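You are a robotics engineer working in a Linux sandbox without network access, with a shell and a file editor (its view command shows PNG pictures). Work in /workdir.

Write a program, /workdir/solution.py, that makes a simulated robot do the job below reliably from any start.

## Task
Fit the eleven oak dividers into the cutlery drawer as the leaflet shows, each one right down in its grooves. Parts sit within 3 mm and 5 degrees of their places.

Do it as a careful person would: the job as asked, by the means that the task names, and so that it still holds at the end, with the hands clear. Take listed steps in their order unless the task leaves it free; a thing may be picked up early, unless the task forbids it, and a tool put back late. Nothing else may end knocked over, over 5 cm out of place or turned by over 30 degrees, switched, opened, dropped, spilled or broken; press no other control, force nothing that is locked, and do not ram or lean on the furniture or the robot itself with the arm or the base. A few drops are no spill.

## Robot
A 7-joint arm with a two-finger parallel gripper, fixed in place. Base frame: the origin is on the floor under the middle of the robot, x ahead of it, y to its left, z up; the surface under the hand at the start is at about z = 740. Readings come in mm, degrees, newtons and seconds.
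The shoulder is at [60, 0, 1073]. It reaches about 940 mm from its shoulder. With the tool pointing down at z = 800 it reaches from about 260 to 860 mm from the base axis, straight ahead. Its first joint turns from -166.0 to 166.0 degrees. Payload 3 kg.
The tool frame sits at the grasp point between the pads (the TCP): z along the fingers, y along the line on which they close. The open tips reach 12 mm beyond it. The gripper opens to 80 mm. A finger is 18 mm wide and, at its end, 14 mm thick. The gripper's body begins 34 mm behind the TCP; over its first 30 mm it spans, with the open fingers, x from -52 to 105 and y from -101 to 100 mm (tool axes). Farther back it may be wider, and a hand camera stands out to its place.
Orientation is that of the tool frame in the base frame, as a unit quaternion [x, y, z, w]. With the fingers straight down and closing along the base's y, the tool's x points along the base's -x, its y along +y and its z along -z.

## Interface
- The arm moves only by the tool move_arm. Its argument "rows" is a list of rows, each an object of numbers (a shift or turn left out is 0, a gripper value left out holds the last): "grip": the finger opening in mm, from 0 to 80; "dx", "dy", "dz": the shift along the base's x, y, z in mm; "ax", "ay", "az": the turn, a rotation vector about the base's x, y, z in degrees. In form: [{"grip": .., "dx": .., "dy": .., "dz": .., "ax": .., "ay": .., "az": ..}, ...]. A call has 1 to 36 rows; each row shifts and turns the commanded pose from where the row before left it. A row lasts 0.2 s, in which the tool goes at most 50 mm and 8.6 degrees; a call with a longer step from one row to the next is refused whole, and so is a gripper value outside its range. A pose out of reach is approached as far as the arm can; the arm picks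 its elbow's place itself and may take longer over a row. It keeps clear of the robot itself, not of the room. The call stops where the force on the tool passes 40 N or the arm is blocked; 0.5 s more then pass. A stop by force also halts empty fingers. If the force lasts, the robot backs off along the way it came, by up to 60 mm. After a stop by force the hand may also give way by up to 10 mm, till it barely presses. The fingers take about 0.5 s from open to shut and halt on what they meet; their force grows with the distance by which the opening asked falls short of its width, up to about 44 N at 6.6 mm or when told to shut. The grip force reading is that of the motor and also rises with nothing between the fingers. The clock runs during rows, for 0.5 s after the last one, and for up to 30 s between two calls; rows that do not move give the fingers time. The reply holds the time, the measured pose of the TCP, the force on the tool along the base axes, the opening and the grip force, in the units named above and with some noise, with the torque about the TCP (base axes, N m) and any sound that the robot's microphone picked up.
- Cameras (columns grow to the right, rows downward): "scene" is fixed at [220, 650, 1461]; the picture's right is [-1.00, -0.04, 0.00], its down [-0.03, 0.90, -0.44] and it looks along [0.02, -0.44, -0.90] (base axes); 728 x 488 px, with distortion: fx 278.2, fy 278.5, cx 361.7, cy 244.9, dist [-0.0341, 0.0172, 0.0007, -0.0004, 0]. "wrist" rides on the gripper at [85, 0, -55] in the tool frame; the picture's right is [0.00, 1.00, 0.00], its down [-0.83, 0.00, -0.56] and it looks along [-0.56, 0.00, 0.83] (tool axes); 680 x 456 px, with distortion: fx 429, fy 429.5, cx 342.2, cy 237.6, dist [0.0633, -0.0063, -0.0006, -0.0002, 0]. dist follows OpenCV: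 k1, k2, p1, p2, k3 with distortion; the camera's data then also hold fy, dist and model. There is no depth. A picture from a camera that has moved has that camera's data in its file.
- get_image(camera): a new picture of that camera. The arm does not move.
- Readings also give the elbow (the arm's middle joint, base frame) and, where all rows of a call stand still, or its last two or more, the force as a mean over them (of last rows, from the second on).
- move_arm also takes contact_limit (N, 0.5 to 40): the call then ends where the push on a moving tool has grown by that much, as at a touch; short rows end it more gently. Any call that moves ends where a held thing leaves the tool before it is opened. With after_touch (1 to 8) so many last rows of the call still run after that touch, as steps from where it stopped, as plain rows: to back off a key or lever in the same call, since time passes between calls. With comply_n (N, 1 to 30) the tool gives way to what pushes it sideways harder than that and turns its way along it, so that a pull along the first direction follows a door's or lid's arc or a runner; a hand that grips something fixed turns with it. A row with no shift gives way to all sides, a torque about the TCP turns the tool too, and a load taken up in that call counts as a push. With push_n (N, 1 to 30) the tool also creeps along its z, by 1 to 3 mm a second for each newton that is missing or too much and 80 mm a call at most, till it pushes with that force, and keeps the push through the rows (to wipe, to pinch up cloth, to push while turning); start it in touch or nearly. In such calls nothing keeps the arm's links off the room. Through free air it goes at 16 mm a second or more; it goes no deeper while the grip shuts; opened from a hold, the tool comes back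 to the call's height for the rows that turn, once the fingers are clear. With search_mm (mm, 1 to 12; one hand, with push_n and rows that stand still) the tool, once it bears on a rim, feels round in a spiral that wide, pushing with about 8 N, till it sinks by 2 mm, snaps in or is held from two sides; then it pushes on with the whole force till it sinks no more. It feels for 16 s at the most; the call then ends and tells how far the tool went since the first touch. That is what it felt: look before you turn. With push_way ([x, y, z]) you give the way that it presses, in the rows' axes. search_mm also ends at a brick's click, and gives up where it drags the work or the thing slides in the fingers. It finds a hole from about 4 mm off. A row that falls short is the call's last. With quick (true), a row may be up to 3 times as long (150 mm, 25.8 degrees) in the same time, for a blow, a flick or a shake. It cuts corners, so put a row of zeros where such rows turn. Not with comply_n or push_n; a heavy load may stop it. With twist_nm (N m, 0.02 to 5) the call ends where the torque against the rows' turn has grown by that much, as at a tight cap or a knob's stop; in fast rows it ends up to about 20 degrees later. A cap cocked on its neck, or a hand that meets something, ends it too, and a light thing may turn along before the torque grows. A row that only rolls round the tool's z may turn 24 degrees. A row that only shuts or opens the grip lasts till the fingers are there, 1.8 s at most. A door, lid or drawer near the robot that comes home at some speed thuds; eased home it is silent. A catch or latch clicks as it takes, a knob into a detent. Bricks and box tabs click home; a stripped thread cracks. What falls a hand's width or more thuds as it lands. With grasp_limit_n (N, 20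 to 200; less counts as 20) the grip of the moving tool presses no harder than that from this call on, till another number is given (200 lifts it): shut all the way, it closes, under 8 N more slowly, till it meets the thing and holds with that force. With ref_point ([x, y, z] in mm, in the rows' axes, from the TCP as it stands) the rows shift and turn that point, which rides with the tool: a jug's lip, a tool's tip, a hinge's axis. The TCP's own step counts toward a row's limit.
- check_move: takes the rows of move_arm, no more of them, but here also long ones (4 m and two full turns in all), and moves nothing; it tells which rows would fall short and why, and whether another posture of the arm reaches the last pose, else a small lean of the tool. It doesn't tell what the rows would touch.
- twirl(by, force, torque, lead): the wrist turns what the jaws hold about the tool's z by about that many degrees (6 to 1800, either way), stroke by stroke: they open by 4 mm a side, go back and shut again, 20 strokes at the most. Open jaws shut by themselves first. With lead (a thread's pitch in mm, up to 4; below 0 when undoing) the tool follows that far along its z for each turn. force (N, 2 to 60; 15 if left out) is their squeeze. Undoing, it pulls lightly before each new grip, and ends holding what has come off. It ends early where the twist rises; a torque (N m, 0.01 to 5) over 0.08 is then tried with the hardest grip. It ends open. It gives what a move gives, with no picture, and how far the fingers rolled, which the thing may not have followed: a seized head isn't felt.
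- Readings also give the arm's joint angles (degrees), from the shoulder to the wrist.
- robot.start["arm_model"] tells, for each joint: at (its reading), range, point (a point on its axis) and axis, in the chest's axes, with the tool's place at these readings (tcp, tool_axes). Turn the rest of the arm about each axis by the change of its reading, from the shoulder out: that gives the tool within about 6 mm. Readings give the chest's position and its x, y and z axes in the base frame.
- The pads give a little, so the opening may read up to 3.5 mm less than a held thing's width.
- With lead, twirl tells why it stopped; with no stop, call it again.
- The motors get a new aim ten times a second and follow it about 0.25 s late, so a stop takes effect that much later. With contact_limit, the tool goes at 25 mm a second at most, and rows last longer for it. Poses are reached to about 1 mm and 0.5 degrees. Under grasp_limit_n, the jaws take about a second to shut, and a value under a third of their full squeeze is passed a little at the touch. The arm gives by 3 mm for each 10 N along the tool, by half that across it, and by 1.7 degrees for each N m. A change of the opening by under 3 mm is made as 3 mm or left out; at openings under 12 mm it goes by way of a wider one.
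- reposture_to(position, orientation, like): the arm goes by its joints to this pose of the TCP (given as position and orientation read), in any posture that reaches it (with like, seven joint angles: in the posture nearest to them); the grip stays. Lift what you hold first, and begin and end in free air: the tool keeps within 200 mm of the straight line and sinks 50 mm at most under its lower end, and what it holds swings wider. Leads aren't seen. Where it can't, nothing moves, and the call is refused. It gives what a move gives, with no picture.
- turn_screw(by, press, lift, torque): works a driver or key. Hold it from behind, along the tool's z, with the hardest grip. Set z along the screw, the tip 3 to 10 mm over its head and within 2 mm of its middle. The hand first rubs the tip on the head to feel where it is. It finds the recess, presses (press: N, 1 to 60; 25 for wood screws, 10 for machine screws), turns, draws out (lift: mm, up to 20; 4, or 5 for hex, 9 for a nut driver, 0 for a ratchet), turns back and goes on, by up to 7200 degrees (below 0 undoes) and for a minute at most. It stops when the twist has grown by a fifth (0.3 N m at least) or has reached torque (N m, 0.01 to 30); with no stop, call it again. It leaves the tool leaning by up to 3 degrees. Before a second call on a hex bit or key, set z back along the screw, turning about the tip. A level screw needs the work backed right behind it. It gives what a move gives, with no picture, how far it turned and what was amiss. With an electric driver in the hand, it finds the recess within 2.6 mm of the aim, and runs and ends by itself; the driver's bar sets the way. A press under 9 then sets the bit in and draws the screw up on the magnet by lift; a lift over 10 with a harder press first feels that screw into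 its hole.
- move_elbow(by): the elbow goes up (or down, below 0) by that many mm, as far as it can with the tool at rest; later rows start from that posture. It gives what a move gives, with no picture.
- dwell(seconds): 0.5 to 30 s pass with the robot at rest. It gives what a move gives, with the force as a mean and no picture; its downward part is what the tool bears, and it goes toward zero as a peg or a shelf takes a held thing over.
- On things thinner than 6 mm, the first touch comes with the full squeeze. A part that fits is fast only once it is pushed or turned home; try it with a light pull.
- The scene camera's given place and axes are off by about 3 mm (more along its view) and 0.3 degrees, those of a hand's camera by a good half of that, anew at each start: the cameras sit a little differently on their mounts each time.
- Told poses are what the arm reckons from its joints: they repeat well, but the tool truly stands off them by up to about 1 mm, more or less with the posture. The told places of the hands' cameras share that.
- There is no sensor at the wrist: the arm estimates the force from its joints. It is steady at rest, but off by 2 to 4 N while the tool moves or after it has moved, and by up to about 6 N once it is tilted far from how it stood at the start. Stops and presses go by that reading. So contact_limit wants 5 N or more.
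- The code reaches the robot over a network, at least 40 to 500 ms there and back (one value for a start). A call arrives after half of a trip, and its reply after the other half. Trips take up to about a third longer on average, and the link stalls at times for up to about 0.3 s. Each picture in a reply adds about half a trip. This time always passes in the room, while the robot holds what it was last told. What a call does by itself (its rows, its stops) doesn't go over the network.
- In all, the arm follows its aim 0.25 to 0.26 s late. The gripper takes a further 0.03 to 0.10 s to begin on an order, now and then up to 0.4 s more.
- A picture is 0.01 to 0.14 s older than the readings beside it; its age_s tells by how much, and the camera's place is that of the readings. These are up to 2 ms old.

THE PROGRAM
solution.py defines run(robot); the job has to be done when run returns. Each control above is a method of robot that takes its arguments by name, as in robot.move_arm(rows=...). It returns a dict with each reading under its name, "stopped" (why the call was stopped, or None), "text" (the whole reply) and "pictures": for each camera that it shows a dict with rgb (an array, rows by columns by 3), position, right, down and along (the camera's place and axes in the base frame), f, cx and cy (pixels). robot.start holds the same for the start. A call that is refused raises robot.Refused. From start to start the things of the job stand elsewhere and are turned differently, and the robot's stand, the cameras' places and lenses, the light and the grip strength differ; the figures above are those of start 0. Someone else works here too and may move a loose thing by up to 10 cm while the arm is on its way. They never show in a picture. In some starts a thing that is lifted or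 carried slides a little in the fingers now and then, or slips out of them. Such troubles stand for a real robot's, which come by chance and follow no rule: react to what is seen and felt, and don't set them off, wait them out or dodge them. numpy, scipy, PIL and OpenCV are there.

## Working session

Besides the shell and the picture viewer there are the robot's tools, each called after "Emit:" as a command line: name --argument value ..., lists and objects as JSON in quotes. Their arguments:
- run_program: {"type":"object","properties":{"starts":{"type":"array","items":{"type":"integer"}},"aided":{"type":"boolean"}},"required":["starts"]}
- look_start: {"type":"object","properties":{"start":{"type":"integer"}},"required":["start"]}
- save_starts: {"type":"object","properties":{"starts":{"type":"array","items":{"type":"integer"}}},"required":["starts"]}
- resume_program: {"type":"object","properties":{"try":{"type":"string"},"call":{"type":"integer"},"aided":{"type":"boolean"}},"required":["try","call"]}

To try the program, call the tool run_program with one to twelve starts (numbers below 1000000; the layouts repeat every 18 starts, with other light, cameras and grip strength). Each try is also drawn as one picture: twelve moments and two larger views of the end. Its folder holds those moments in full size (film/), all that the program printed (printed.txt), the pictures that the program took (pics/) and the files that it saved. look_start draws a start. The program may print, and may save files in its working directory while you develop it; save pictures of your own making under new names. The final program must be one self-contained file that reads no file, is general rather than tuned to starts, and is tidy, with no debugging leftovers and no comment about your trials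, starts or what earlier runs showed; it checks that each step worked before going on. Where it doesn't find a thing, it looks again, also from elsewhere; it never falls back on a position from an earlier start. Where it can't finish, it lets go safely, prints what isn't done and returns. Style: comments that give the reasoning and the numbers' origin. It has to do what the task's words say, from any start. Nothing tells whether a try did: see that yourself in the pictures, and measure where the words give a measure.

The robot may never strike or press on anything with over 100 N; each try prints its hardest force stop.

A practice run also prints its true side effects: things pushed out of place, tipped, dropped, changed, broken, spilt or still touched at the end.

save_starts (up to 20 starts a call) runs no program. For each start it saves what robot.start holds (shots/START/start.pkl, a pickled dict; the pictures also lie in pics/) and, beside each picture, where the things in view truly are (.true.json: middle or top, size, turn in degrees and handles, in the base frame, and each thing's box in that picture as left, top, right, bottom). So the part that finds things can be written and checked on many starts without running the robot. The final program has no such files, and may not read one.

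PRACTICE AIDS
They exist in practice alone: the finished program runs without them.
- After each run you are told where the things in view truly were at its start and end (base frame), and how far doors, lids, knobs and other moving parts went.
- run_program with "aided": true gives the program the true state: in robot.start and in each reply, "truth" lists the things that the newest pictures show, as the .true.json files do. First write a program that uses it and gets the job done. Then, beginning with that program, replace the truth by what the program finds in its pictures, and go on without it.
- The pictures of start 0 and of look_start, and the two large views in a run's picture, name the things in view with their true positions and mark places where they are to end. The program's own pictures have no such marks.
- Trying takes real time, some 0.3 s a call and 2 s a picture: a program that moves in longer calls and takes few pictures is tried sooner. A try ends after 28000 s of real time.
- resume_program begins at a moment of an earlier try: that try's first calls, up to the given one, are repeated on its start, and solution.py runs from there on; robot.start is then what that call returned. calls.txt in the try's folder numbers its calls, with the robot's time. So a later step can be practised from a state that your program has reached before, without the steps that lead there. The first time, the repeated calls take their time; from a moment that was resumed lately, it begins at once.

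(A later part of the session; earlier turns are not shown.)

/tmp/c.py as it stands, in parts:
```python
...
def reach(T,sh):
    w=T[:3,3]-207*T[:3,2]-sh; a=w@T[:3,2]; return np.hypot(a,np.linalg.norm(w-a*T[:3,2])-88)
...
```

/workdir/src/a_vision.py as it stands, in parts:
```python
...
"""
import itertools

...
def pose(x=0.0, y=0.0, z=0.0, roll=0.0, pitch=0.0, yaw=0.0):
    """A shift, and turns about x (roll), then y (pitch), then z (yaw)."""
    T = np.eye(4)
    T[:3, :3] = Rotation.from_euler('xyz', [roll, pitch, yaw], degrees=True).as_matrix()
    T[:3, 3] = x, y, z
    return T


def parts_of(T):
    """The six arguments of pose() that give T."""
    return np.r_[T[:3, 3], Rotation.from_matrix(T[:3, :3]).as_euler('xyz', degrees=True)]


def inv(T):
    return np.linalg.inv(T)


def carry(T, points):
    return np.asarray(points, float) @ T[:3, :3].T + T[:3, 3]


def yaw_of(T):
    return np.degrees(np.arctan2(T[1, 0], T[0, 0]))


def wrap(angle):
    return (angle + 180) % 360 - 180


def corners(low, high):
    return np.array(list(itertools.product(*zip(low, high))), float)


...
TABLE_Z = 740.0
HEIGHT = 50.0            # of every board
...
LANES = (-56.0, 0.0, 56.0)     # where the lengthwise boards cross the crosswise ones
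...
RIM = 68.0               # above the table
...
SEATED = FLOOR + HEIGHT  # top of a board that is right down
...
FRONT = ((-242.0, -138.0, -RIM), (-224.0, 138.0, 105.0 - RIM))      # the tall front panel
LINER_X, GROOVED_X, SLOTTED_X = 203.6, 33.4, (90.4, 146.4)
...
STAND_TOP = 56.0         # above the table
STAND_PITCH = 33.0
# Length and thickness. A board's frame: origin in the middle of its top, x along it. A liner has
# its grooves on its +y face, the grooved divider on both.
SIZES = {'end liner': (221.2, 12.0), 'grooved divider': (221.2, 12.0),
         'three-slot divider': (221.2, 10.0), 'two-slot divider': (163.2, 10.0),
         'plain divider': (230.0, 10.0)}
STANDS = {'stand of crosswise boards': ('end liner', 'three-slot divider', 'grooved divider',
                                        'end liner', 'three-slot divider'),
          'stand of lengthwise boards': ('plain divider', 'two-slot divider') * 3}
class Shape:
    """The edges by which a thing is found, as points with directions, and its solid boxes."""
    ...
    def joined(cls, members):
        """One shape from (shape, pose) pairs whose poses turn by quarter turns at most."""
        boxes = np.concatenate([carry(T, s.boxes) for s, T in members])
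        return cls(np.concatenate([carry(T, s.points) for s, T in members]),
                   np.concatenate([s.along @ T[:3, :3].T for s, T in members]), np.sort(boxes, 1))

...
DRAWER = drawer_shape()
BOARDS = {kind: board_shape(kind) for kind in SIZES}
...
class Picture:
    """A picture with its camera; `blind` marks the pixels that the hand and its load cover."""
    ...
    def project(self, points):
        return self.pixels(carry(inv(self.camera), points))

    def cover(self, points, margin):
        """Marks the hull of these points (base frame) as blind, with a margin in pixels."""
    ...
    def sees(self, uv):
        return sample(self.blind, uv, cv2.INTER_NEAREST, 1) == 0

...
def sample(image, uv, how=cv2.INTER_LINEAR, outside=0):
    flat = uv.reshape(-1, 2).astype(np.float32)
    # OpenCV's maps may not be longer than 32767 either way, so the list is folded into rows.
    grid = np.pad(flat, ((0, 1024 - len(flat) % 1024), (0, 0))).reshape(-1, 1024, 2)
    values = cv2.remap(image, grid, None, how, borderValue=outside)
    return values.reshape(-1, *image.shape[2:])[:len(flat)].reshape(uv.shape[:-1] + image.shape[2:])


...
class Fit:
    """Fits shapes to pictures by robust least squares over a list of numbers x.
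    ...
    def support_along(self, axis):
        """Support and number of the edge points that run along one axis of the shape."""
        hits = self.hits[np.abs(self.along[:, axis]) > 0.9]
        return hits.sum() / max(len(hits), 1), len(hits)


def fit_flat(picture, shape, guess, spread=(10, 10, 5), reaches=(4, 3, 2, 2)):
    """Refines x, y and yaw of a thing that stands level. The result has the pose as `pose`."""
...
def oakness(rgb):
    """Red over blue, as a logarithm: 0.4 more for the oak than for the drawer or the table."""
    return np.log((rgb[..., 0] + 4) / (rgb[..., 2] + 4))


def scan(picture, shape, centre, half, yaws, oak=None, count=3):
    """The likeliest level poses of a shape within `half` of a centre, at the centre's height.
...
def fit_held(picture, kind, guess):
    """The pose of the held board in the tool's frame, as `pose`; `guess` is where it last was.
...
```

```bash
mkdir -p /workdir/src && cd /workdir && cat > src/b_arm.py <<'E'

# ---------------------------------------------------------------- the arm

DOWN = pose(pitch=180)   # fingers down; the camera is behind them and looks along +x
TIP = 12.0               # the fingers reach this far beyond the TCP
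CRUISE = TABLE_Z + 190   # height of the TCP at which a held board passes 3 cm over the front panel


def hand_points():
    """The underside of the hand and of its camera, and the fingers' backs (tool frame)."""
    body = [(x, y, -np.interp(abs(y), (88, 98, 102), (34, 41, 50)))
            for x in range(-32, 33, 8) for y in range(-102, 103, 6)]
    camera = [(x, y, -49) for x in range(38, 103, 8) for y in range(-24, 25, 8)]
    fingers = [(x, side * (24 + max(0, -4 - z) * 0.56), z)
               for x in (-10, 10) for side in (1, -1) for z in range(-34, 13, 5)]
    return np.array(body + camera + fingers, float)


HAND = hand_points()


class Trouble(Exception):
    """A step did not work, and trying it again has not helped."""


def heading_of(tool):
    return yaw_of(tool @ DOWN)


def raised(T, z):
    """The same pose at another height."""
    return pose(z=z - T[2, 3]) @ T


def between(a, b, share):
    turn = Rotation.from_matrix(b[:3, :3] @ a[:3, :3].T).as_rotvec()
    T = np.eye(4)
    T[:3, :3] = Rotation.from_rotvec(share * turn).as_matrix() @ a[:3, :3]
    T[:3, 3] = a[:3, 3] + share * (b[:3, 3] - a[:3, 3])
    return T


def difference(a, b):
    """Shift and rotation vector that lead from pose a to pose b, in the base's axes."""
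    turn = Rotation.from_matrix(b[:3, :3] @ a[:3, :3].T).as_rotvec(degrees=True)
    return np.r_[b[:3, 3] - a[:3, 3], turn]


def gap(a, b):
    """How far two poses are apart, in mm and in degrees."""
    return np.linalg.norm(difference(a, b).reshape(2, 3), axis=1)


class Arm:
    """The robot, moved by poses. `aim` is the commanded pose, `tool` the measured one."""

    def __init__(self, robot):
        self.robot = robot
        self.read(robot.start)
        self.aim = self.tool
        self.shoulder = np.add(robot.start['chest position'], robot.start['arm_model']['point'][0])
        self.mount = inv(self.tool) @ Picture(robot.start['pictures']['wrist']).told
        self.correction = np.eye(4)      # from the camera's told pose to its true one

    def read(self, reply):
        self.tool = pose(*reply['position'])
        self.tool[:3, :3] = Rotation.from_quat(reply['orientation']).as_matrix()
        self.width, self.wrist = reply['width'], reply['joint angles'][6]
        self.force = np.array(reply['wrist_force'], float)
        self.reply = reply  # DBG

    def move(self, *targets, step=40.0, turn=8.0, **options):
        """Goes straight through the targets, `step` mm a row at most. True if it got there."""
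        path = [self.aim]
        for target in targets:
            count = int(np.ceil(max(*gap(path[-1], target) / (step, turn), 1)))
            path += [between(path[-1], target, (i + 1) / count) for i in range(count)]
        for first in range(0, len(path) - 1, 35):
            part = path[first:first + 36]
            rows = [dict(zip(('dx', 'dy', 'dz', 'ax', 'ay', 'az'), difference(a, b).tolist()))
                    for a, b in zip(part, part[1:])]
            reply = self.robot.move_arm(rows=rows + [{'dz': 0.0}], **options)
            self.read(reply)
            LOG('  mv', len(rows), 'e', difference(part[-1], self.tool), 'F', self.force, 'M', reply['moment'], 'w', self.width, 'j7', self.wrist, 't', reply['time_s'], reply['stopped'] or '')  # DBG
            if reply['stopped'] or gap(part[-1], self.tool)[0] > 8:
                # The robot takes its aim back along the path to where the tool has got.
                fine = [between(a, b, s) for a, b in zip(part, part[1:]) for s in np.arange(0, 1.01, 0.1)]
                self.aim = min(fine, key=lambda T: gap(T, self.tool).sum())
                if gap(self.aim, self.tool)[0] > 2:
                    self.aim = self.tool
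                return False
            self.aim = part[-1]
        return True

    def grip(self, width):
        self.read(self.robot.move_arm(rows=[{'grip': float(width)}, {'dz': 0.0}]))
        LOG('  grip', width, self.width, self.reply['grasp_force'], 'F', self.force)  # DBG

    def azimuth(self, tool):
        x, y, _ = tool[:3, 3] - self.shoulder
        return np.degrees(np.arctan2(y, x))

    def wrist_for(self, tool):
        """The last joint's angle at a pose, taken in the middle 360 degrees of its range.

        Its range is -209 to 119; with the tool down it is the arm's azimuth less the heading.
        """
        return wrap(self.azimuth(tool) - heading_of(tool) + 45) - 45

    def reaches(self, tool):
        """Whether a pose keeps 14 mm short of the stretched arm and 14 degrees off the wrist's stops.

        From the arm's model: the wrist is 207 mm behind the TCP and 88 mm nearer to the shoulder,
        and gets 719 mm from the shoulder at most.
        """
        wrist = carry(tool, (0, 0, -207)) - self.shoulder
        along = wrist @ tool[:3, 2]
        across = np.linalg.norm(wrist - along * tool[:3, 2]) - 88
        return np.hypot(along, across) < 705 and abs(self.wrist_for(tool) + 45) < 150

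    def travel(self, target):
        """Rises to cruising height, swings over to the target and comes down on it."""
        start, end = (raised(T, max(T[2, 3], CRUISE)) for T in (self.aim, target))
        swing = self.azimuth(end) - self.azimuth(start)
        # Of the two ways round, the one that keeps the last joint within its range.
        turn = wrap(heading_of(end) - heading_of(start))
        turn += 360 * round((swing - (self.wrist_for(end) - self.wrist) - turn) / 360)
        unturned = pose(*end[:3, 3], yaw=-turn) @ pose(*-end[:3, 3]) @ end
        count = int(max(gap(start, end)[0] / 28, (abs(turn) + gap(start, unturned)[1]) / 5)) + 1
        path = [start] * int(start[2, 3] > self.aim[2, 3] + 0.01)
        for i in range(1, count + 1):
            share = (1 - np.cos(np.pi * i / count)) / 2      # eases in and out
            T = between(start, unturned, share)
            path.append(pose(*T[:3, 3], yaw=share * turn) @ pose(*-T[:3, 3]) @ T)
        if not self.move(*path, target, step=45, turn=8.3):
            raise Trouble('the arm was stopped on its way')
        # Joint friction leaves the tool up to 0.7 mm off at random; only a lasting error is taken in.
        self.aim = between(self.aim, self.tool, 0.15)

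    def aimed(self, tool, point):
        """The pose shifted level so that the camera looks straight at a point."""
        camera = tool @ self.mount
        seen = camera[:3, 3] + camera[:3, 2] * (point[2] - camera[2, 3]) / camera[2, 2]
        return pose(*(point - seen)) @ tool

    def viewpoint(self, point, heading, distance, pitch=0.0):
        """The pose from which the camera sees a point from that distance."""
        tool = pose(yaw=heading) @ pose(pitch=-pitch) @ DOWN
        return pose(*(point - carry(tool @ self.mount, (0, 0, distance)))) @ tool

    def look(self):
        picture = Picture(self.robot.get_image(camera='wrist')['pictures']['wrist'])
        picture.tool = picture.told @ inv(self.mount)
        picture.camera = picture.told @ self.correction
        for side in (1, -1):
            for thick, low, high in ((15, -8, TIP), (28, -34, -3)):
                finger = corners((-10, side * self.width / 2, low), (10, side * (self.width / 2 + thick), high))
                picture.cover(carry(picture.tool, finger), 10)
        KEEP(picture, self)  # DBG
        return picture
E
cat > src/c_job.py <<'E'

# ---------------------------------------------------------------- the job

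# The places in the drawer's frame, in the leaflet's order. The liners' grooves face inward.
Place = collections.namedtuple('Place', 'kind pose')
PLACES = [Place('end liner', pose(x, 0, SEATED, yaw=90 * np.sign(x))) for x in (-LINER_X, LINER_X)]
PLACES += [Place('grooved divider', pose(GROOVED_X, 0, SEATED, yaw=90))]
PLACES += [Place('three-slot divider', pose(x, 0, SEATED, yaw=90)) for x in SLOTTED_X]
PLACES += [Place('two-slot divider', pose((GROOVED_X + LINER_X) / 2, y, SEATED)) for y in (0, *LANES[::2])]
PLACES += [Place('plain divider', pose((GROOVED_X - LINER_X) / 2, y, SEATED)) for y in (0, *LANES[::2])]

FROM_END = 72.0          # gripped this far from its end, a board has that end right under the camera
OPENING = 20.0           # leaves 3 mm to the board and to its neighbours in the stand
LEAN = 12.0              # a board passes its groove's mouth at a lean of up to 20 degrees


class Thing:
    """The drawer or a stand, with the boards that are in it as a list of places."""

    def __init__(self, name, body, boards, height):
        self.name, self.body, self.boards, self.height = name, body, boards, height
        self.pose = None

    def shape(self):
        members = [(BOARDS[board.kind], board.pose) for board in self.boards]
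        return Shape.joined(members + [(self.body, np.eye(4))] * (self.body is not None))


class Job:
    def __init__(self, robot):
        self.arm = Arm(robot)
        self.drawer = Thing('drawer', DRAWER, [], RIM)
        self.stands = [
            Thing(name, None, [Place(kind, pose(y=(i - (len(kinds) - 1) / 2) * STAND_PITCH))
                               for i, kind in enumerate(kinds)], STAND_TOP)
            for name, kinds in STANDS.items()]
        self.table = TABLE_Z
        self.oak = None          # oakness above which a pixel is oak, in this light
        self.kind = None         # of the board in the fingers
        self.held = None         # its pose in the tool's frame
        self.overview = []

    # ------------------------------------------------------------ finding things

    def look(self):
        """A picture in which the held board is measured anew and then left out."""
        picture = self.arm.look()
        if self.kind:
            fit = fit_held(picture, self.kind, self.held)
            LOG('  held', parts_of(inv(self.held) @ fit.pose), 'grip', parts_of(inv(fit.pose) @ DOWN), 'sup', fit.support_along(0), fit.support_along(1), 'err', fit.error)  # DBG
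            picture.held = fit
            x, y = np.array(SIZES[self.kind]) / 2
            edges = [(s, t, z) for s in np.linspace(-x, x, 40) for t in (-y, y) for z in (0, -HEIGHT)]
            picture.cover(carry(picture.tool @ self.held, edges), 10)
        return picture

    def survey(self):
        """Three pictures from high up, which together cover the table within the arm's reach."""
        self.overview = []
        azimuths = sorted((5, 42, 80), reverse=self.arm.azimuth(self.arm.aim) > 42)
        for azimuth in azimuths:
            self.arm.travel(pose(*self.arm.shoulder[:2], TABLE_Z + 390, yaw=azimuth) @ pose(400) @ DOWN)
            self.overview.append(self.look())

    def outward(self, T, axis):
        """The heading along one of a pose's axes that leads away from the robot."""
        heading = yaw_of(T) + 90 * axis
        return heading + 180 * (abs(wrap(heading - self.arm.azimuth(T))) > 90)

    def viewpoint(self, thing, T):
        if thing is self.drawer:
            return self.arm.viewpoint(T[:3, 3], self.outward(T, 1), 380)
        return self.arm.viewpoint(T[:3, 3], self.outward(T, 0), 290)

    def candidates(self, thing, picture, centre, half, count):
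        """Fits of a thing at the likeliest places in a picture, either way round."""
        shape, is_drawer = thing.shape(), thing is self.drawer
        centre = np.r_[centre[:2], self.table + thing.height]
        found = scan(picture, shape, centre, half, np.arange(0, 180, 1.5 if is_drawer else 2.5),
                     None if is_drawer else self.oak, count)
        fits = [max((fit_flat(picture, shape, T @ pose(yaw=turn), reaches=(6, 4, 3, 2, 2)) for turn in (0, 180)),
                    key=lambda fit: fit.hits.sum()) for _, T in found]
        return sorted(fits, key=lambda fit: -fit.hits.sum())

    @staticmethod
    def sound(fit):
        """Whether a fit rests on edges that run both ways, so that it cannot have slid along some."""
        (along, many), (across, some) = fit.support_along(0), fit.support_along(1)
        return min(many, some) >= 6 and min(along, across) > 0.4 and fit.support > 0.6

    def confirm(self, thing, guess):
        """Looks at a place from above and takes the thing's pose from there, if it is there."""
        for _ in range(3):
            self.arm.travel(self.viewpoint(thing, guess))
            picture = self.look()
            fit = self.candidates(thing, picture, guess[:3, 3], 130, 3)[0]
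            LOG(' confirm', thing.name, parts_of(fit.pose), fit.support, fit.support_along(0), fit.support_along(1), fit.count / len(thing.shape().points))  # DBG
            if not self.sound(fit):
                return False
            # Seen askew or off centre, some of it may be out of the picture: look once more.
            shift, turn = gap(self.viewpoint(thing, fit.pose), self.viewpoint(thing, guess))
            if shift < 70 and turn < 20:
                thing.pose, thing.picture = fit.pose, picture
                return True
            guess = fit.pose
        return False

    def find(self, thing):
        """Looks for a thing where it last was, then over the whole table."""
        if thing.pose is not None:
            self.overview = []
            if self.confirm(thing, thing.pose):
                return
        for _ in range(2):
            if not self.overview:
                self.survey()
            fits = []
            for picture in self.overview:
                picture.camera = picture.told @ self.arm.correction
                eye, along = picture.camera[:3, 3], picture.camera[:3, 2]
                fits += self.candidates(thing, picture, eye + along * (self.table - eye[2]) / along[2], 400, 2)
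            fits.sort(key=lambda fit: -fit.hits.sum())
            LOG(' find', thing.name, [(parts_of(f.pose)[[0, 1, 5]], f.hits.sum(), round(f.support, 2)) for f in fits])  # DBG
            for fit in fits[:4]:
                if self.arm.reaches(self.viewpoint(thing, fit.pose)) and self.confirm(thing, fit.pose):
                    return
            self.overview = []
        raise Trouble(f'the {thing.name} was not found')

    def follow(self, thing, picture):
        """Refines a thing's pose in a picture. False if it is no longer where it was."""
        fit = fit_flat(picture, thing.shape(), thing.pose, reaches=(6, 4, 3, 2, 2))
        LOG(' follow', thing.name, fit.x, 'err', fit.error, 'sup', fit.support, fit.support_along(0), fit.support_along(1))  # DBG
        if self.sound(fit):
            thing.pose = fit.pose
        return self.sound(fit)

    def calibrate(self):
        """Finds how the camera truly sits, from pictures of the drawer from four sides."""
        for _ in range(3):
            self.find(self.drawer)
            guess, pictures = self.drawer.pose, [self.drawer.picture]
            heading = self.outward(guess, 1)
            for turn, distance, pitch in ((60, 330, 0), (0, 360, -22), (-60, 330, 0), (0, 300, 11)):
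                self.arm.travel(self.arm.viewpoint(guess[:3, 3], heading + turn, distance, pitch))
                pictures.append(self.look())

            def parts(x):
                return pose(*x[:6]), guess @ pose(*x[6:9], yaw=x[9])

            def poses(x):
                correction, drawer = parts(x)
                return [inv(picture.told @ correction) @ drawer for picture in pictures]

            fit = Fit([(picture, DRAWER) for picture in pictures], poses,
                      (3, 3, 3, 0.4, 0.4, 0.4, 10, 10, 0.5, 2), (9, 7, 5, 4, 3, 2, 2))
            self.arm.correction, self.drawer.pose = parts(fit.x)
            for picture in pictures:
                picture.camera = picture.told @ self.arm.correction
            singles = [fit_flat(picture, DRAWER, self.drawer.pose) for picture in pictures]
            LOG('calib', fit.x, fit.error, fit.support, [(s.x, round(s.support, 2)) for s in singles])  # DBG
            # The pictures only agree if nobody has moved the drawer in between.
            if all(self.sound(single) and np.abs(single.x).max() < 1 for single in singles):
                self.table = self.drawer.pose[2, 3] - RIM
                rim = [(x, y, 0) for x in range(-200, 200, 10) for y in (-116, 116)]
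                uv = pictures[0].project(carry(self.drawer.pose, rim))
                self.oak = np.median(oakness(sample(pictures[0].rgb, uv[pictures[0].sees(uv)]))) + 0.2
                return
            self.arm.correction = np.eye(4)
        raise Trouble('the pictures of the drawer do not agree')

    # ------------------------------------------------------------ taking a board

    def room(self, tool):
        """The least distance between the hand at a pose and the drawer."""
        points = carry(inv(self.drawer.pose) @ tool, HAND)[:, None]
        boxes = DRAWER.boxes
        outside = np.maximum(np.maximum(boxes[:, 0] - points, points - boxes[:, 1]), 0)
        return np.linalg.norm(outside, axis=2).min()

    def grasp(self, kind, board):
        """The tool's pose for a board in a stand, leant back only as far as the reach demands."""
        board = pose(*board[:3, 3], yaw=self.outward(board, 0))
        # A liner is gripped higher: the fingers cannot follow it down beside the drawer's end.
        spot = board @ pose(FROM_END - SIZES[kind][0] / 2, 0, -2 if kind == 'end liner' else -4)
        tools = [spot @ pose(pitch=-pitch) @ DOWN for pitch in range(0, 21, 5)]
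        return next((tool for tool in tools if self.arm.reaches(tool)), tools[-1])

    def take_hold(self, stand, place):
        """Looks at a board in its stand and grips it. False if that did not work out."""
        arm, kind = self.arm, place.kind
        board = stand.pose @ place.pose
        # Aimed 30 mm short of the middle, the picture takes in both ends.
        arm.travel(arm.aimed(raised(self.grasp(kind, board), CRUISE),
                             carry(pose(*board[:3, 3], yaw=self.outward(board, 0)), (-30, 0, 0))))
        if abs(arm.width - OPENING) > 1:
            arm.grip(OPENING)
        picture = self.look()
        if not self.follow(stand, picture):
            self.find(stand)
            return False
        fit = fit_flat(picture, BOARDS[kind], stand.pose @ place.pose)
        LOG(' board', kind, fit.x, fit.error, fit.support_along(0), fit.support_along(1))  # DBG
        grasp = self.grasp(kind, fit.pose)
        if not arm.move(pose(z=40) @ grasp, pose(z=24) @ grasp, step=25):
            return False
        if arm.move(grasp, step=4, contact_limit=10):
            arm.grip(0)
            # The pads give, so the opening reads about 0.5 mm under the thickness.
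            if abs(arm.width + 0.5 - SIZES[kind][1]) < 0.9:
                self.held = inv(arm.tool) @ fit.pose
                return True
            arm.grip(OPENING)
        return False

    def make_room(self, stand, place):
        """Slides a stand away from the drawer where the hand would meet the drawer's front."""
        away = stand.pose[:3, 1] * -np.sign((inv(stand.pose) @ self.drawer.pose)[1, 3])

        def shortfall(board):
            grasp = self.grasp(board.kind, stand.pose @ board.pose)
            return next(s for s in range(200) if self.room(pose(*away * s) @ grasp) > 4)

        needed = shortfall(place)
        if not needed:
            return True
        LOG(' room', needed)  # DBG
        handles = [board for board in stand.boards if not shortfall(board)]
        if not handles:
            raise Trouble(f'the {stand.name} is too close to the drawer')
        if self.take_hold(stand, min(handles, key=lambda board: abs(board.pose[1, 3]))):
            shift = pose(*away * (needed + 3))
            self.arm.move(shift @ self.arm.aim, step=4, contact_limit=15)
            self.arm.grip(OPENING)
            stand.pose = shift @ stand.pose
        return False

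    def pick(self, kind):
        stand = next(stand for stand in self.stands if any(b.kind == kind for b in stand.boards))
        if stand.pose is None:
            self.find(stand)
        for _ in range(6):
            # The nearest to the drawer first, while others are left by which to slide the stand.
            place = min((board for board in stand.boards if board.kind == kind),
                        key=lambda board: gap(stand.pose @ board.pose, self.drawer.pose)[0])
            if self.make_room(stand, place) and self.take_hold(stand, place):
                self.arm.move(pose(z=20) @ self.arm.aim, step=5)
                stand.boards = [board for board in stand.boards if board is not place]
                self.kind = kind
                return
        raise Trouble(f'a {kind} could not be taken from its stand')

    # ------------------------------------------------------------ fitting a board

    def way_round(self, place):
        """The place's pose in the drawer, turned end for end where that suits the hand better."""
        def cost(T):
            tool = self.drawer.pose @ T @ inv(self.held)
            over = pose(z=10) @ tool
            return (not self.arm.reaches(tool), self.room(over) < 1, abs(self.arm.wrist_for(tool) + 45))

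        turns = (0,) if place.kind == 'end liner' else (0, 180)
        return min((place.pose @ pose(yaw=turn) for turn in turns), key=cost)

    def insert(self, place):
        arm, (length, thickness) = self.arm, SIZES[place.kind]
        seat = self.way_round(place)
        crosswise = abs(seat[1, 0]) > 0.5
        for _ in range(3):
            seated = self.drawer.pose @ seat
            tool = seated @ inv(self.held)
            arm.travel(arm.aimed(raised(tool, CRUISE), carry(pose(*seated[:3, 3], yaw=heading_of(tool)), (-30, 0, 0))))
            picture = self.look()
            if self.follow(self.drawer, picture):
                break
            self.find(self.drawer)
        self.held = self.held @ pose(y=parts_of(inv(self.held) @ picture.held.pose)[1])
        seated = self.drawer.pose @ seat
        entry = -SEATED * crosswise
        mouth = seated @ pose(z=entry)
        side = 1
        end = 1 if self.held[0, 0] < 0 else -1

        def tool_for(along, across, depth, lean):
            edge = pose(end * along, side * (thickness / 2 + across), -depth, roll=-side * lean)
            return mouth @ edge @ pose(0, -side * thickness / 2, HEIGHT) @ inv(self.held)

        def where(label):  # DBG
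            B = inv(mouth) @ arm.tool @ self.held  # DBG
            p = carry(B, (0, side * thickness / 2, -HEIGHT))  # DBG
            LOG('   at', label, 'along/across/depth', np.array([end * p[0], side * p[1] - thickness / 2, -p[2]]), 'rpy', parts_of(B)[3:], 'F', arm.force @ mouth[:3, :3], 'M', np.array(arm.reply['moment']) @ mouth[:3, :3])  # DBG
            return -p[2]  # DBG

        arm.move(tool_for(-1.5, -1.6, -22, LEAN), tool_for(-1.5, -1.6, -5, LEAN), step=20, turn=4)
        where('above')  # DBG
        arm.move(tool_for(-1.5, -1.6, 5, LEAN), step=1.0, contact_limit=6)
        depth = where('touch')
        arm.move(tool_for(-1.5, -1.6, depth + 1.3, LEAN), tool_for(1.8, -1.6, depth + 2.3, LEAN), step=1.0)
        where('along')  # DBG
        arm.move(tool_for(1.0, 1.2, depth + 3.3, LEAN), step=1.0)
        where('across')  # DBG
        arm.move(tool_for(0.5, 0.8, depth + 4.5, 4), tool_for(0, 0, 9, 0), step=1.5, turn=2, contact_limit=16)
        where('upright')  # DBG
        picture = self.look()
        full = HEIGHT + entry
        lean, opening = 0, OPENING
        if place.kind == 'end liner':
            tips = (tool_for(0, 0, 0, 0))[2, 3] - TIP - self.drawer.pose[2, 3]
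            if seat[0, 3] < 0:
                full, lean, opening = tips - (FRONT[1][2] - 16), 2, 15
            else:
                full = tips - 1.5
            arm.move(tool_for(0, 0, full, lean), step=3, contact_limit=12)
        else:
            if arm.move(tool_for(0, 0, full - 4, 0), step=3, contact_limit=12):
                arm.move(tool_for(0, 0, full + 3, 0), step=1, contact_limit=8)
        where('down')  # DBG
        self.look()
        arm.grip(opening)
        self.kind = None
        self.drawer.boards.append(place)
        arm.move(pose(z=30) @ arm.aim, step=8)

    def run(self):
        self.calibrate()
        for stand in self.stands:
            self.find(stand)
        for place in PLACES:
            LOG('==', place.kind)  # DBG
            self.pick(place.kind)
            self.insert(place)
        self.arm.travel(self.viewpoint(self.drawer, self.drawer.pose))
        self.look()


def run(robot):
    job = Job(robot)
    try:
        job.run()
    except Trouble as trouble:
        print('Not done:', trouble)
E
cat > src/z_dev.py <<'E'


import pickle as _pk
np.set_printoptions(precision=2, suppress=True, linewidth=250)
_N = [0]
def _f(a):
    if isinstance(a, (float, np.floating)): return f'{a:.2f}'
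    if isinstance(a, (tuple, list)): return '(' + ' '.join(_f(b) for b in a) + ')'
    if isinstance(a, np.ndarray): return '[' + ' '.join(f'{b:.2f}' for b in a.ravel()) + ']'
    return str(a)
def LOG(*a):
    with open('log.txt', 'a') as f: f.write(' '.join(_f(b) for b in a) + '\n')
def KEEP(picture, arm):
    _N[0] += 1
    job = _JOB[0]
    LOG('  PIC', _N[0], 'dtool', difference(arm.tool, picture.tool))
    state = dict(data={k: v for k, v in picture.data.items() if k != 'rgb'}, tool=picture.tool, camera=picture.camera, width=arm.width, kind=job.kind, held=job.held,
                 things=[(t.pose, [(b.kind, b.pose) for b in t.boards]) for t in [job.drawer] + job.stands], mount=arm.mount, correction=arm.correction, oak=job.oak, table=job.table, aim=arm.aim)
    _pk.dump(state, open(f'p{_N[0]:03d}.pkl', 'wb'))
_JOB = [None]
_init = Job.__init__
def _new(self, robot):
    _JOB[0] = self; _init(self, robot)
Job.__init__ = _new
E
cat > build.py <<'E'
import sys,glob
final='final' in sys.argv
out=''
for f in sorted(glob.glob('/workdir/src/[a-y]_*.py')): out+=open(f).read()
if final: out=''.join(l for l in out.splitlines(True) if not l.rstrip().endswith('# DBG'))
else:
    out+=open('/workdir/src/z_dev.py').read()
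    for a in sys.argv[1:]: out+=open(a).read()
open('/workdir/solution.py','w').write(out); compile(out,'s','exec')
E
sed -i 's/^import itertools/import collections\nimport itertools/' src/a_vision.py && python build.py && python -c "import solution"
```

```text
(no output)
```

Emit:
run_program --starts '[7]'

```text
start 7: the program ran to its end; ended at 452 s after 213 calls; force stops 0; side effects: cd short3 is still touched; picture: runs/009_start7/film.png
truly, at the start (base frame, mm): drawer carcass middle [400.0, 419.0, 792.0], turned -38.0 degrees; end liner middle [123.0, 733.0, 771.0], turned 31.0 degrees; end liner middle [174.0, 648.0, 771.0], turned 31.0 degrees; grooved divider middle [140.0, 705.0, 771.0], turned 31.0 degrees; three-slot divider middle [107.0, 762.0, 771.0], turned 31.0 degrees; three-slot divider middle [157.0, 677.0, 771.0], turned 31.0 degrees; two-slot divider middle [601.0, 157.0, 771.0], turned 66.0 degrees; two-slot divider middle [662.0, 131.0, 771.0], turned 66.0 degrees; two-slot divider middle [722.0, 104.0, 771.0], turned 66.0 degrees; plain divider middle [632.0, 144.0, 771.0], turned 66.0 degrees; plain divider middle [692.0, 117.0, 771.0], turned 66.0 degrees; plain divider middle [752.0, 91.0, 771.0], turned 66.0 degrees; slotted stand middle [140.0, 705.0, 749.0], turned -59.0 degrees
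truly, at the end (base frame, mm): drawer carcass middle [401.0, 421.0, 792.0], turned -38.0 degrees; end liner middle [260.0, 538.0, 805.0], turned -127.0 degrees; grooved divider middle [442.0, 390.0, 777.0], turned 52.0 degrees; two-slot divider middle [512.0, 338.0, 819.0], turned 146.0 degrees; two-slot divider middle [483.0, 285.0, 828.0], turned 141.0 degrees; two-slot divider middle [489.0, 484.0, 1047.0], turned 142.0 degrees; leaflet middle [598.0, 656.0, 873.0], turned -37.0 degrees
Not done: the drawer was not found
```

View /workdir/runs/009_start7/film.png

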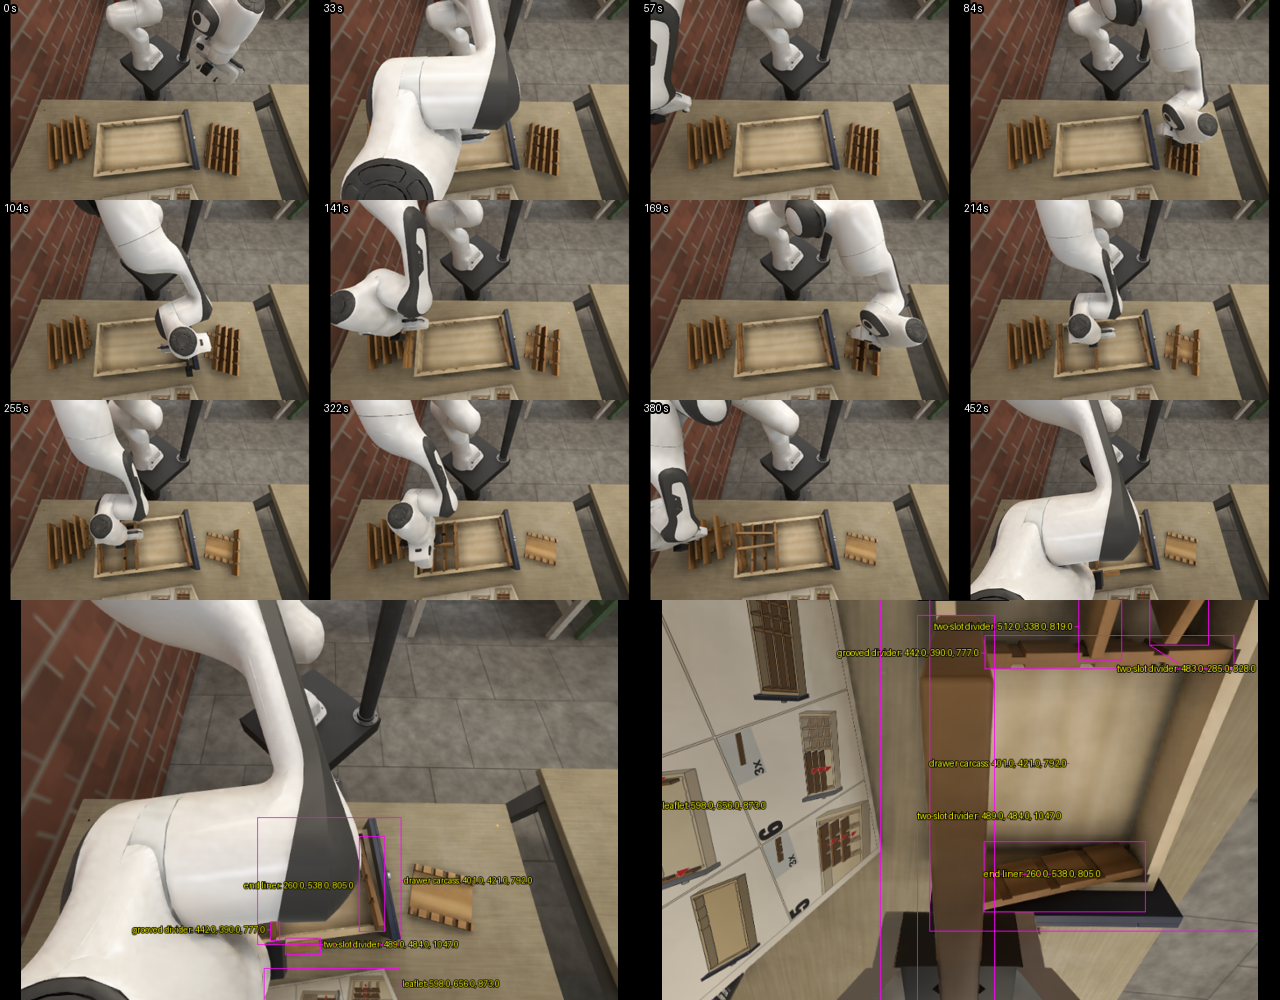

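```bash
cd /workdir && ls runs/009_start7 | head -8; ls runs/009_start7/pics | head -5; grep -v 'PIC' runs/009_start7/log.txt | grep -v '^  mv.*[0-9] $' | cut -c1-230 | head -110
```

```text
calls.txt
film
film.png
log.txt
p001.pkl
p002.pkl
p003.pkl
p004.pkl
000_scene.json
000_scene.png
000_wrist.json
000_wrist.png
002_wrist.json
 find drawer (([414.98 404.69 -38.05] 682 0.70) ([416.19 405.47 -38.06] 605 0.94) ([444.15 381.90 -38.04] 513 0.48) ([401.51 416.94 -38.07] 465 0.69) ([737.47 32.94 -134.62] 306 0.30) ([709.23 56.12 45.32] 305 0.31))
 confirm drawer [415.56 404.69 808.00 0.00 0.00 -38.00] 0.57 (0.52 572) (0.63 432) 0.92
 confirm drawer [415.62 404.51 808.00 0.00 0.00 -38.03] 0.56 (0.52 572) (0.62 431) 0.92
 confirm drawer [415.82 404.47 808.00 0.00 0.00 -38.04] 0.51 (0.49 563) (0.55 371) 0.86
 confirm drawer [415.48 404.99 808.00 0.00 0.00 -38.03] 0.62 (0.60 571) (0.65 451) 0.94
calib [0.94 1.18 -0.01 -0.04 -0.06 0.05 -2.01 1.77 -1.21 -0.07] [0.20 0.15 0.10 0.02 0.03 0.03 0.07 0.05 0.10 0.04] 0.94 (([0.01 0.09 0.01] 0.95) ([-0.40 0.04 0.02] 0.97) ([0.02 -0.04 0.02] 0.95) ([0.14 0.05 -0.05] 0.93) ([-0.11 -
 find stand of crosswise boards (([139.75 703.09 30.69] 728 0.97) ([156.70 674.73 30.69] 562 0.75) ([688.89 114.17 -113.68] 559 0.74) ([679.02 91.75 -113.73] 524 0.70) ([644.32 173.08 -113.30] 404 0.61) ([622.32 121.92 -113.32] 36
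 confirm stand of crosswise boards [140.27 704.49 794.79 0.00 0.00 30.72] 0.99 (0.99 662) (0.96 90) 1.00
 find stand of lengthwise boards (([675.46 124.20 66.40] 783 0.96) ([682.84 141.11 66.44] 704 0.86) ([143.89 686.05 30.71] 577 0.71) ([127.33 714.57 -149.32] 559 0.69) ([677.18 124.58 66.48] 489 0.98) ([659.54 166.74 -113.47] 487 
 confirm stand of lengthwise boards [676.72 125.08 794.79 0.00 0.00 66.35] 0.99 (0.99 780) (1.00 36) 1.00
== end liner
 room 1
  grip 20.00 19.50 0.10 F [-1.20 -0.40 1.40]
 follow stand of crosswise boards [0.20 0.09 0.02] err [0.09 0.03 0.03] sup 0.99 (1.00 504) (0.94 62)
 board grooved divider [-0.05 0.02 0.00] [0.17 0.06 0.05] (1.00 138) (1.00 18)
  grip 0 11.50 37.40 F [-0.40 0.60 2.10]
  grip 20.00 19.50 0.10 F [-0.60 -1.50 1.10]
 follow stand of crosswise boards [-0.48 -1.97 -0.12] err [0.10 0.03 0.03] sup 0.83 (0.82 576) (0.91 68)
 board end liner [0.12 0.05 0.03] [0.23 0.06 0.05] (0.99 142) (1.00 12)
  grip 0 11.50 37.00 F [-0.70 -1.00 2.30]
  held [0.88 -0.62 0.16 0.49 0.04 0.01] grip [-38.62 -0.03 -1.78 -0.63 -0.12 0.08] sup (1.00 86) (0.35 20) err [0.07 0.07 0.19 0.07 0.14 0.07]
 follow drawer [-0.24 -0.40 -0.10] err [0.07 0.11 0.04] sup 1.00 (1.00 138) (1.00 88)
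   at above along/across/depth [-1.67 -0.29 -5.14] rpy [-11.77 0.22 -0.18] F [1.22 -1.71 -0.70] M [0.13 0.23 -0.04]
  mv 10 e [1.15 -0.58 2.81 0.29 -0.57 -0.22] F [-1.40 -0.30 2.20] M (-0.23 -0.06 0.08) w 11.50 j7 -165.30 t 102.20 stopped in row 11: the force on the tool changed by as much as was asked; the commanded pose now lies on the row's 
   at touch along/across/depth [-2.26 -0.24 2.59] rpy [-11.73 0.58 -0.22] F [1.10 -0.91 2.20] M [0.19 -0.14 0.08]
   at along along/across/depth [-2.03 -0.13 3.15] rpy [-11.73 0.82 -0.40] F [-4.63 -1.23 2.80] M [0.18 0.27 -0.09]
   at across along/across/depth [-1.97 -0.21 3.15] rpy [-12.09 0.87 -0.35] F [-3.51 -5.56 5.10] M [0.06 0.11 -0.11]
   at upright along/across/depth [-1.18 0.77 7.81] rpy [0.07 1.26 -0.19] F [2.56 -0.66 6.60] M [-0.02 0.48 0.02]
  held [1.13 0.01 -1.07 -0.09 2.94 -0.02] grip [-38.79 -0.03 -2.51 -0.06 -3.02 0.10] sup (1.00 80) (1.00 10) err [0.05 0.08 0.24 0.08 0.16 0.08]
   at down along/across/depth [-1.64 1.15 14.35] rpy [-1.57 1.55 0.19] F [2.19 -1.33 6.20] M [0.05 0.55 0.15]
  held [1.52 -0.18 -4.85 -0.04 8.24 -0.09] grip [-39.32 0.10 -2.41 -0.13 -8.32 0.18] sup (0.99 72) (1.00 10) err [0.05 0.09 0.26 0.09 0.19 0.08]
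  grip 15 14.50 0.10 F [-0.10 -0.30 0.90]
== end liner
  grip 20.00 19.50 0.10 F [0.20 -0.30 0.00]
 follow stand of crosswise boards [0.60 0.12 0.05] err [0.10 0.04 0.04] sup 0.78 (0.75 400) (0.98 53)
 board end liner [0.06 -0.03 -0.02] [0.22 0.06 0.05] (0.96 142) (1.00 12)
  grip 0 11.50 37.20 F [-0.10 0.20 2.60]
  held [-0.12 -0.10 -0.91 -0.08 0.24 0.13] grip [-37.89 -0.15 -1.84 0.34 0.28 -0.04] sup (1.00 88) (1.00 10) err [0.06 0.07 0.31 0.14 0.27 0.07]
 follow drawer [-1.58 0.56 0.18] err [0.23 0.13 0.06] sup 1.00 (1.00 132) (1.00 6)
   at above along/across/depth [-1.86 -2.22 -4.74] rpy [-11.67 0.41 -0.22] F [0.02 0.78 0.90] M [0.05 0.08 0.14]
  mv 10 e [0.30 0.74 2.64 -0.49 0.73 -0.11] F [-1.90 -0.40 0.70] M (0.16 -0.17 0.10) w 11.50 j7 -15.80 t 146.70 stopped in row 11: the force on the tool changed by as much as was asked; the commanded pose now lies on the row's lin
   at touch along/across/depth [-1.44 -1.22 2.93] rpy [-11.73 0.84 -0.11] F [-1.49 1.25 0.70] M [-0.04 -0.23 0.10]
   at along along/across/depth [0.42 -1.29 3.21] rpy [-11.62 0.80 -0.00] F [-5.81 1.42 6.60] M [0.01 -0.06 0.13]
   at across along/across/depth [0.45 -0.89 3.08] rpy [-11.88 0.77 -0.26] F [-1.49 -3.45 8.00] M [-0.07 0.04 -0.08]
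   at upright along/across/depth [1.60 0.63 7.43] rpy [0.08 0.97 0.03] F [2.09 0.74 5.00] M [-0.03 0.26 0.02]
  held [1.22 -0.08 -3.39 0.13 4.36 0.02] grip [-39.18 -0.16 -2.19 0.12 -3.84 0.08] sup (1.00 80) (1.00 10) err [0.04 0.07 0.23 0.08 0.16 0.07]
  mv 9 e [0.56 1.63 14.51 -0.56 0.35 0.03] F [0.40 1.30 2.60] M (-0.18 0.13 -0.01) w 11.50 j7 -32.00 t 156.30 stopped in row 8: the force on the tool changed by as much as was asked; the commanded pose now lies on the row's line, 
   at down along/across/depth [1.07 0.52 19.84] rpy [-0.07 0.66 0.03] F [1.27 0.49 2.60] M [-0.01 0.22 -0.01]
  held [1.61 0.06 -10.14 0.09 15.00 0.16] grip [-40.23 -0.20 -2.97 0.19 -14.48 -0.05] sup (1.00 54) (0.60 10) err [0.06 0.11 0.28 0.08 0.23 0.10]
  grip 20.00 19.50 0.10 F [-0.40 0.30 2.30]
== grooved divider
 follow stand of crosswise boards [-0.23 0.23 0.26] err [0.12 0.06 0.05] sup 0.71 (0.69 302) (0.90 48)
 board grooved divider [0.35 0.64 -0.27] [0.17 0.06 0.05] (1.00 138) (1.00 18)
  grip 0 11.50 36.80 F [-0.60 0.70 2.90]
  held [0.89 0.60 0.95 0.06 -0.75 0.09] grip [-38.59 -0.19 -4.44 0.16 1.52 0.10] sup (1.00 82) (0.40 20) err [0.05 0.07 0.22 0.08 0.16 0.07]
 follow drawer [0.70 1.26 0.25] err [0.11 0.03 0.02] sup 0.71 (0.92 238) (0.37 153)
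  held [1.31 0.60 -0.71 0.09 0.36 0.10] grip [-38.94 -0.18 -3.52 0.12 0.42 0.09] sup (1.00 82) (0.50 20) err [0.04 0.07 0.20 0.06 0.11 0.07]
 confirm drawer [415.04 408.96 806.79 0.00 0.00 -37.78] 0.66 (0.90 435) (0.51 740) 0.84
  held [0.99 0.57 0.44 0.00 -0.41 0.09] grip [-38.67 -0.16 -4.15 0.21 1.18 0.10] sup (1.00 82) (0.00 20) err [0.05 0.07 0.22 0.08 0.17 0.07]
 follow drawer [-0.47 0.32 0.02] err [0.11 0.03 0.02] sup 0.74 (0.97 239) (0.37 155)
  held [1.05 0.54 -0.07 0.08 -0.07 0.08] grip [-38.70 -0.14 -3.87 0.13 0.85 0.11] sup (1.00 82) (0.00 20) err [0.07 0.08 0.22 0.07 0.17 0.07]
 confirm drawer [415.06 408.51 806.79 0.00 0.00 -37.78] 0.65 (0.91 435) (0.50 738) 0.84
  held [1.03 0.60 0.11 0.02 -0.18 0.12] grip [-38.69 -0.16 -3.98 0.19 0.95 0.07] sup (1.00 82) (0.40 20) err [0.05 0.07 0.20 0.07 0.15 0.07]
 follow drawer [-1.03 0.59 0.04] err [0.11 0.03 0.02] sup 0.70 (0.95 239) (0.33 155)
  held [1.35 0.63 -0.83 0.06 0.44 0.15] grip [-38.97 -0.17 -3.46 0.15 0.34 0.04] sup (1.00 82) (0.50 20) err [0.05 0.08 0.21 0.07 0.12 0.08]
 confirm drawer [414.91 408.86 806.79 0.00 0.00 -37.78] 0.65 (0.89 437) (0.51 736) 0.84
   at above along/across/depth [-1.30 -1.84 -5.70] rpy [-11.77 0.14 -0.09] F [-0.48 1.27 0.70] M [-0.09 -0.05 0.06]
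  mv 10 e [0.98 1.23 2.61 0.03 0.26 -0.09] F [0.00 1.90 0.30] M (0.07 -0.07 0.00) w 11.50 j7 12.90 t 202.80 stopped in row 11: the force on the tool changed by as much as was asked; the commanded pose now lies on the row's line, a
   at touch along/across/depth [-0.04 -1.50 2.50] rpy [-11.77 0.14 -0.09] F [1.50 1.16 0.30] M [-0.01 -0.10 0.00]
   at along along/across/depth [0.97 -1.39 3.77] rpy [-11.77 0.40 -0.02] F [-5.57 1.63 2.90] M [0.01 -0.26 0.08]
   at across along/across/depth [1.13 -0.29 4.34] rpy [-11.97 0.22 -0.25] F [-4.60 -2.55 2.30] M [0.03 -0.30 -0.04]
   at upright along/across/depth [1.03 1.14 8.32] rpy [0.14 0.20 -0.10] F [-3.23 0.91 1.00] M [-0.05 0.06 0.07]
  held [-4.94 0.03 0.02 0.00 -0.04 0.07] grip [-32.71 -0.24 -3.98 0.21 0.81 0.12] sup (0.89 94) (0.80 10) err [0.08 0.07 0.56 0.20 0.64 0.08]
  mv 7 e [0.06 1.31 2.70 0.03 0.03 -0.10] F [-1.50 -0.40 1.40] M (0.09 0.05 0.04) w 11.50 j7 -6.50 t 216.60 stopped in row 8: the force on the tool changed by as much as was asked; the commanded pose now lies on the row's line, as
   at down along/across/depth [1.08 0.72 56.29] rpy [0.04 -0.00 -0.10] F [-1.24 0.94 1.40] M [0.09 -0.04 0.04]
  held [1.26 -0.01 -6.01 -0.00 2.07 -0.08] grip [-38.96 -0.29 0.61 0.21 -1.30 0.27] sup (0.87 90) (1.00 10) err [0.16 0.08 0.71 0.20 0.78 0.09]
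  grip 20.00 19.50 0.00 F [-1.30 -0.40 2.10]
== three-slot divider
 follow stand of crosswise boards [-0.31 -0.33 -0.29] err [0.13 0.04 0.04] sup 0.99 (1.00 234) (0.91 45)
 board three-slot divider [0.14 -0.03 -0.01] [0.17 0.06 0.05] (1.00 120) (1.00 24)
  grip 0 9.50 37.00 F [-0.80 0.50 2.30]
  held [1.07 1.64 0.72 -0.59 -0.88 0.09] grip [-39.14 -0.27 -4.01 0.48 0.91 -0.11] sup (1.00 82) (0.62 24) err [0.05 0.07 0.17 0.07 0.13 0.07]
 follow drawer [-0.41 0.64 0.07] err [0.06 0.04 0.02] sup 0.62 (0.94 216) (0.44 376)
   at above along/across/depth [-0.65 -0.87 -5.04] rpy [-11.70 -0.11 0.01] F [-1.41 0.68 0.00] M [0.02 -0.10 0.22]
  mv 10 e [0.38 1.00 2.39 0.43 0.11 -0.08] F [-0.80 0.20 0.80] M (-0.03 -0.01 0.20) w 9.50 j7 9.90 t 243.90 stopped in row 11: the force on the tool changed by as much as was asked; the commanded pose now lies on the row's line, a
   at touch along/across/depth [-0.26 -1.06 2.45] rpy [-11.65 -0.28 -0.08] F [-0.33 0.76 0.80] M [-0.03 0.02 0.20]
   at along along/across/depth [1.44 -1.07 4.16] rpy [-11.65 -0.26 0.02] F [-7.93 2.08 2.90] M [-0.07 -0.13 0.31]
   at across along/across/depth [1.13 -0.77 4.58] rpy [-12.16 -0.02 -0.10] F [-4.10 -4.18 1.30] M [-0.35 -0.03 0.29]
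   at upright along/across/depth [1.34 1.26 7.78] rpy [-0.04 -0.34 0.20] F [-1.38 -0.18 1.80] M [-0.01 -0.05 -0.05]
  held [1.51 -0.27 -2.11 -0.55 1.11 -0.16] grip [-39.47 -0.18 -2.55 0.44 -1.08 0.11] sup (0.85 80) (0.67 24) err [0.04 0.08 0.22 0.07 0.08 0.08]
   at down along/across/depth [1.33 0.62 55.98] rpy [-0.04 -0.34 0.20] F [-0.98 0.13 5.70] M [0.18 0.03 0.24]
  held [2.37 0.16 -4.36 0.00 1.13 -0.04] grip [-40.38 -0.55 -0.33 -0.11 -1.10 0.01] sup (0.98 84) (0.39 23) err [0.09 0.08 0.35 0.19 0.35 0.08]
  grip 20.00 19.50 0.00 F [-1.00 -0.70 1.90]
== three-slot divider
 follow stand of crosswise boards [0.33 -0.01 -0.01] err [0.22 0.06 0.05] sup 0.98 (1.00 120) (0.88 24)
 board three-slot divider [-0.00 -0.00 0.00] [0.21 0.06 0.05] (1.00 120) (0.88 24)
  grip 0 9.50 37.00 F [-0.80 0.60 2.30]
  held [0.99 1.23 -4.18 0.06 0.08 0.06] grip [-38.94 0.17 0.33 -0.06 -0.08 0.05] sup (0.94 90) (0.38 24) err [0.05 0.08 0.24 0.08 0.14 0.08]
 follow drawer [-0.04 0.88 0.13] err [0.04 0.06 0.03] sup 0.74 (0.93 199) (0.66 444)
   at above along/across/depth [-0.63 -0.52 -4.59] rpy [-11.66 -0.03 -0.02] F [-0.79 -0.61 0.40] M [0.05 -0.16 0.03]
   at touch along/across/depth [-0.51 -1.08 4.92] rpy [-11.75 0.00 -0.18] F [-0.68 0.23 1.60] M [0.04 -0.20 -0.02]
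   at along along/across/depth [0.35 -1.33 6.25] rpy [-11.87 0.06 -0.13] F [-8.40 1.24 4.90] M [-0.23 -0.16 -0.01]
   at across along/across/depth [0.47 -1.39 6.20] rpy [-12.02 0.01 -0.13] F [-5.56 -3.27 4.10] M [-0.28 -0.11 0.05]
   at upright along/across/depth [0.53 0.86 8.54] rpy [-0.05 -0.10 -0.07] F [-2.74 -1.85 0.90] M [-0.11 -0.10 0.05]
  held [1.02 0.37 -1.58 -0.48 0.96 -0.02] grip [-38.93 -0.22 -2.87 0.48 -0.96 0.12] sup (0.91 82) (1.00 24) err [0.04 0.08 0.12 0.07 0.08 0.07]
  mv 15 e [0.22 0.92 8.00 -0.10 -0.05 -0.07] F [-1.50 -0.70 4.20] M (-0.19 -0.14 -0.09) w 9.50 j7 -12.00 t 298.20 stopped in row 15: the force on the tool changed by as much as was asked; the commanded pose now lies on the row's l
   at down along/across/depth [0.83 0.26 44.04] rpy [-0.10 0.05 -0.07] F [-1.47 0.76 4.20] M [-0.23 0.07 -0.09]
  held [-1.18 0.74 -3.71 -0.01 0.43 0.09] grip [-36.77 -0.55 -0.36 0.01 -0.43 0.02] sup (0.98 92) (0.60 15) err [0.07 0.07 0.33 0.18 0.36 0.07]
  grip 20.00 19.50 0.10 F [-0.10 -0.30 1.70]
== two-slot divider
```

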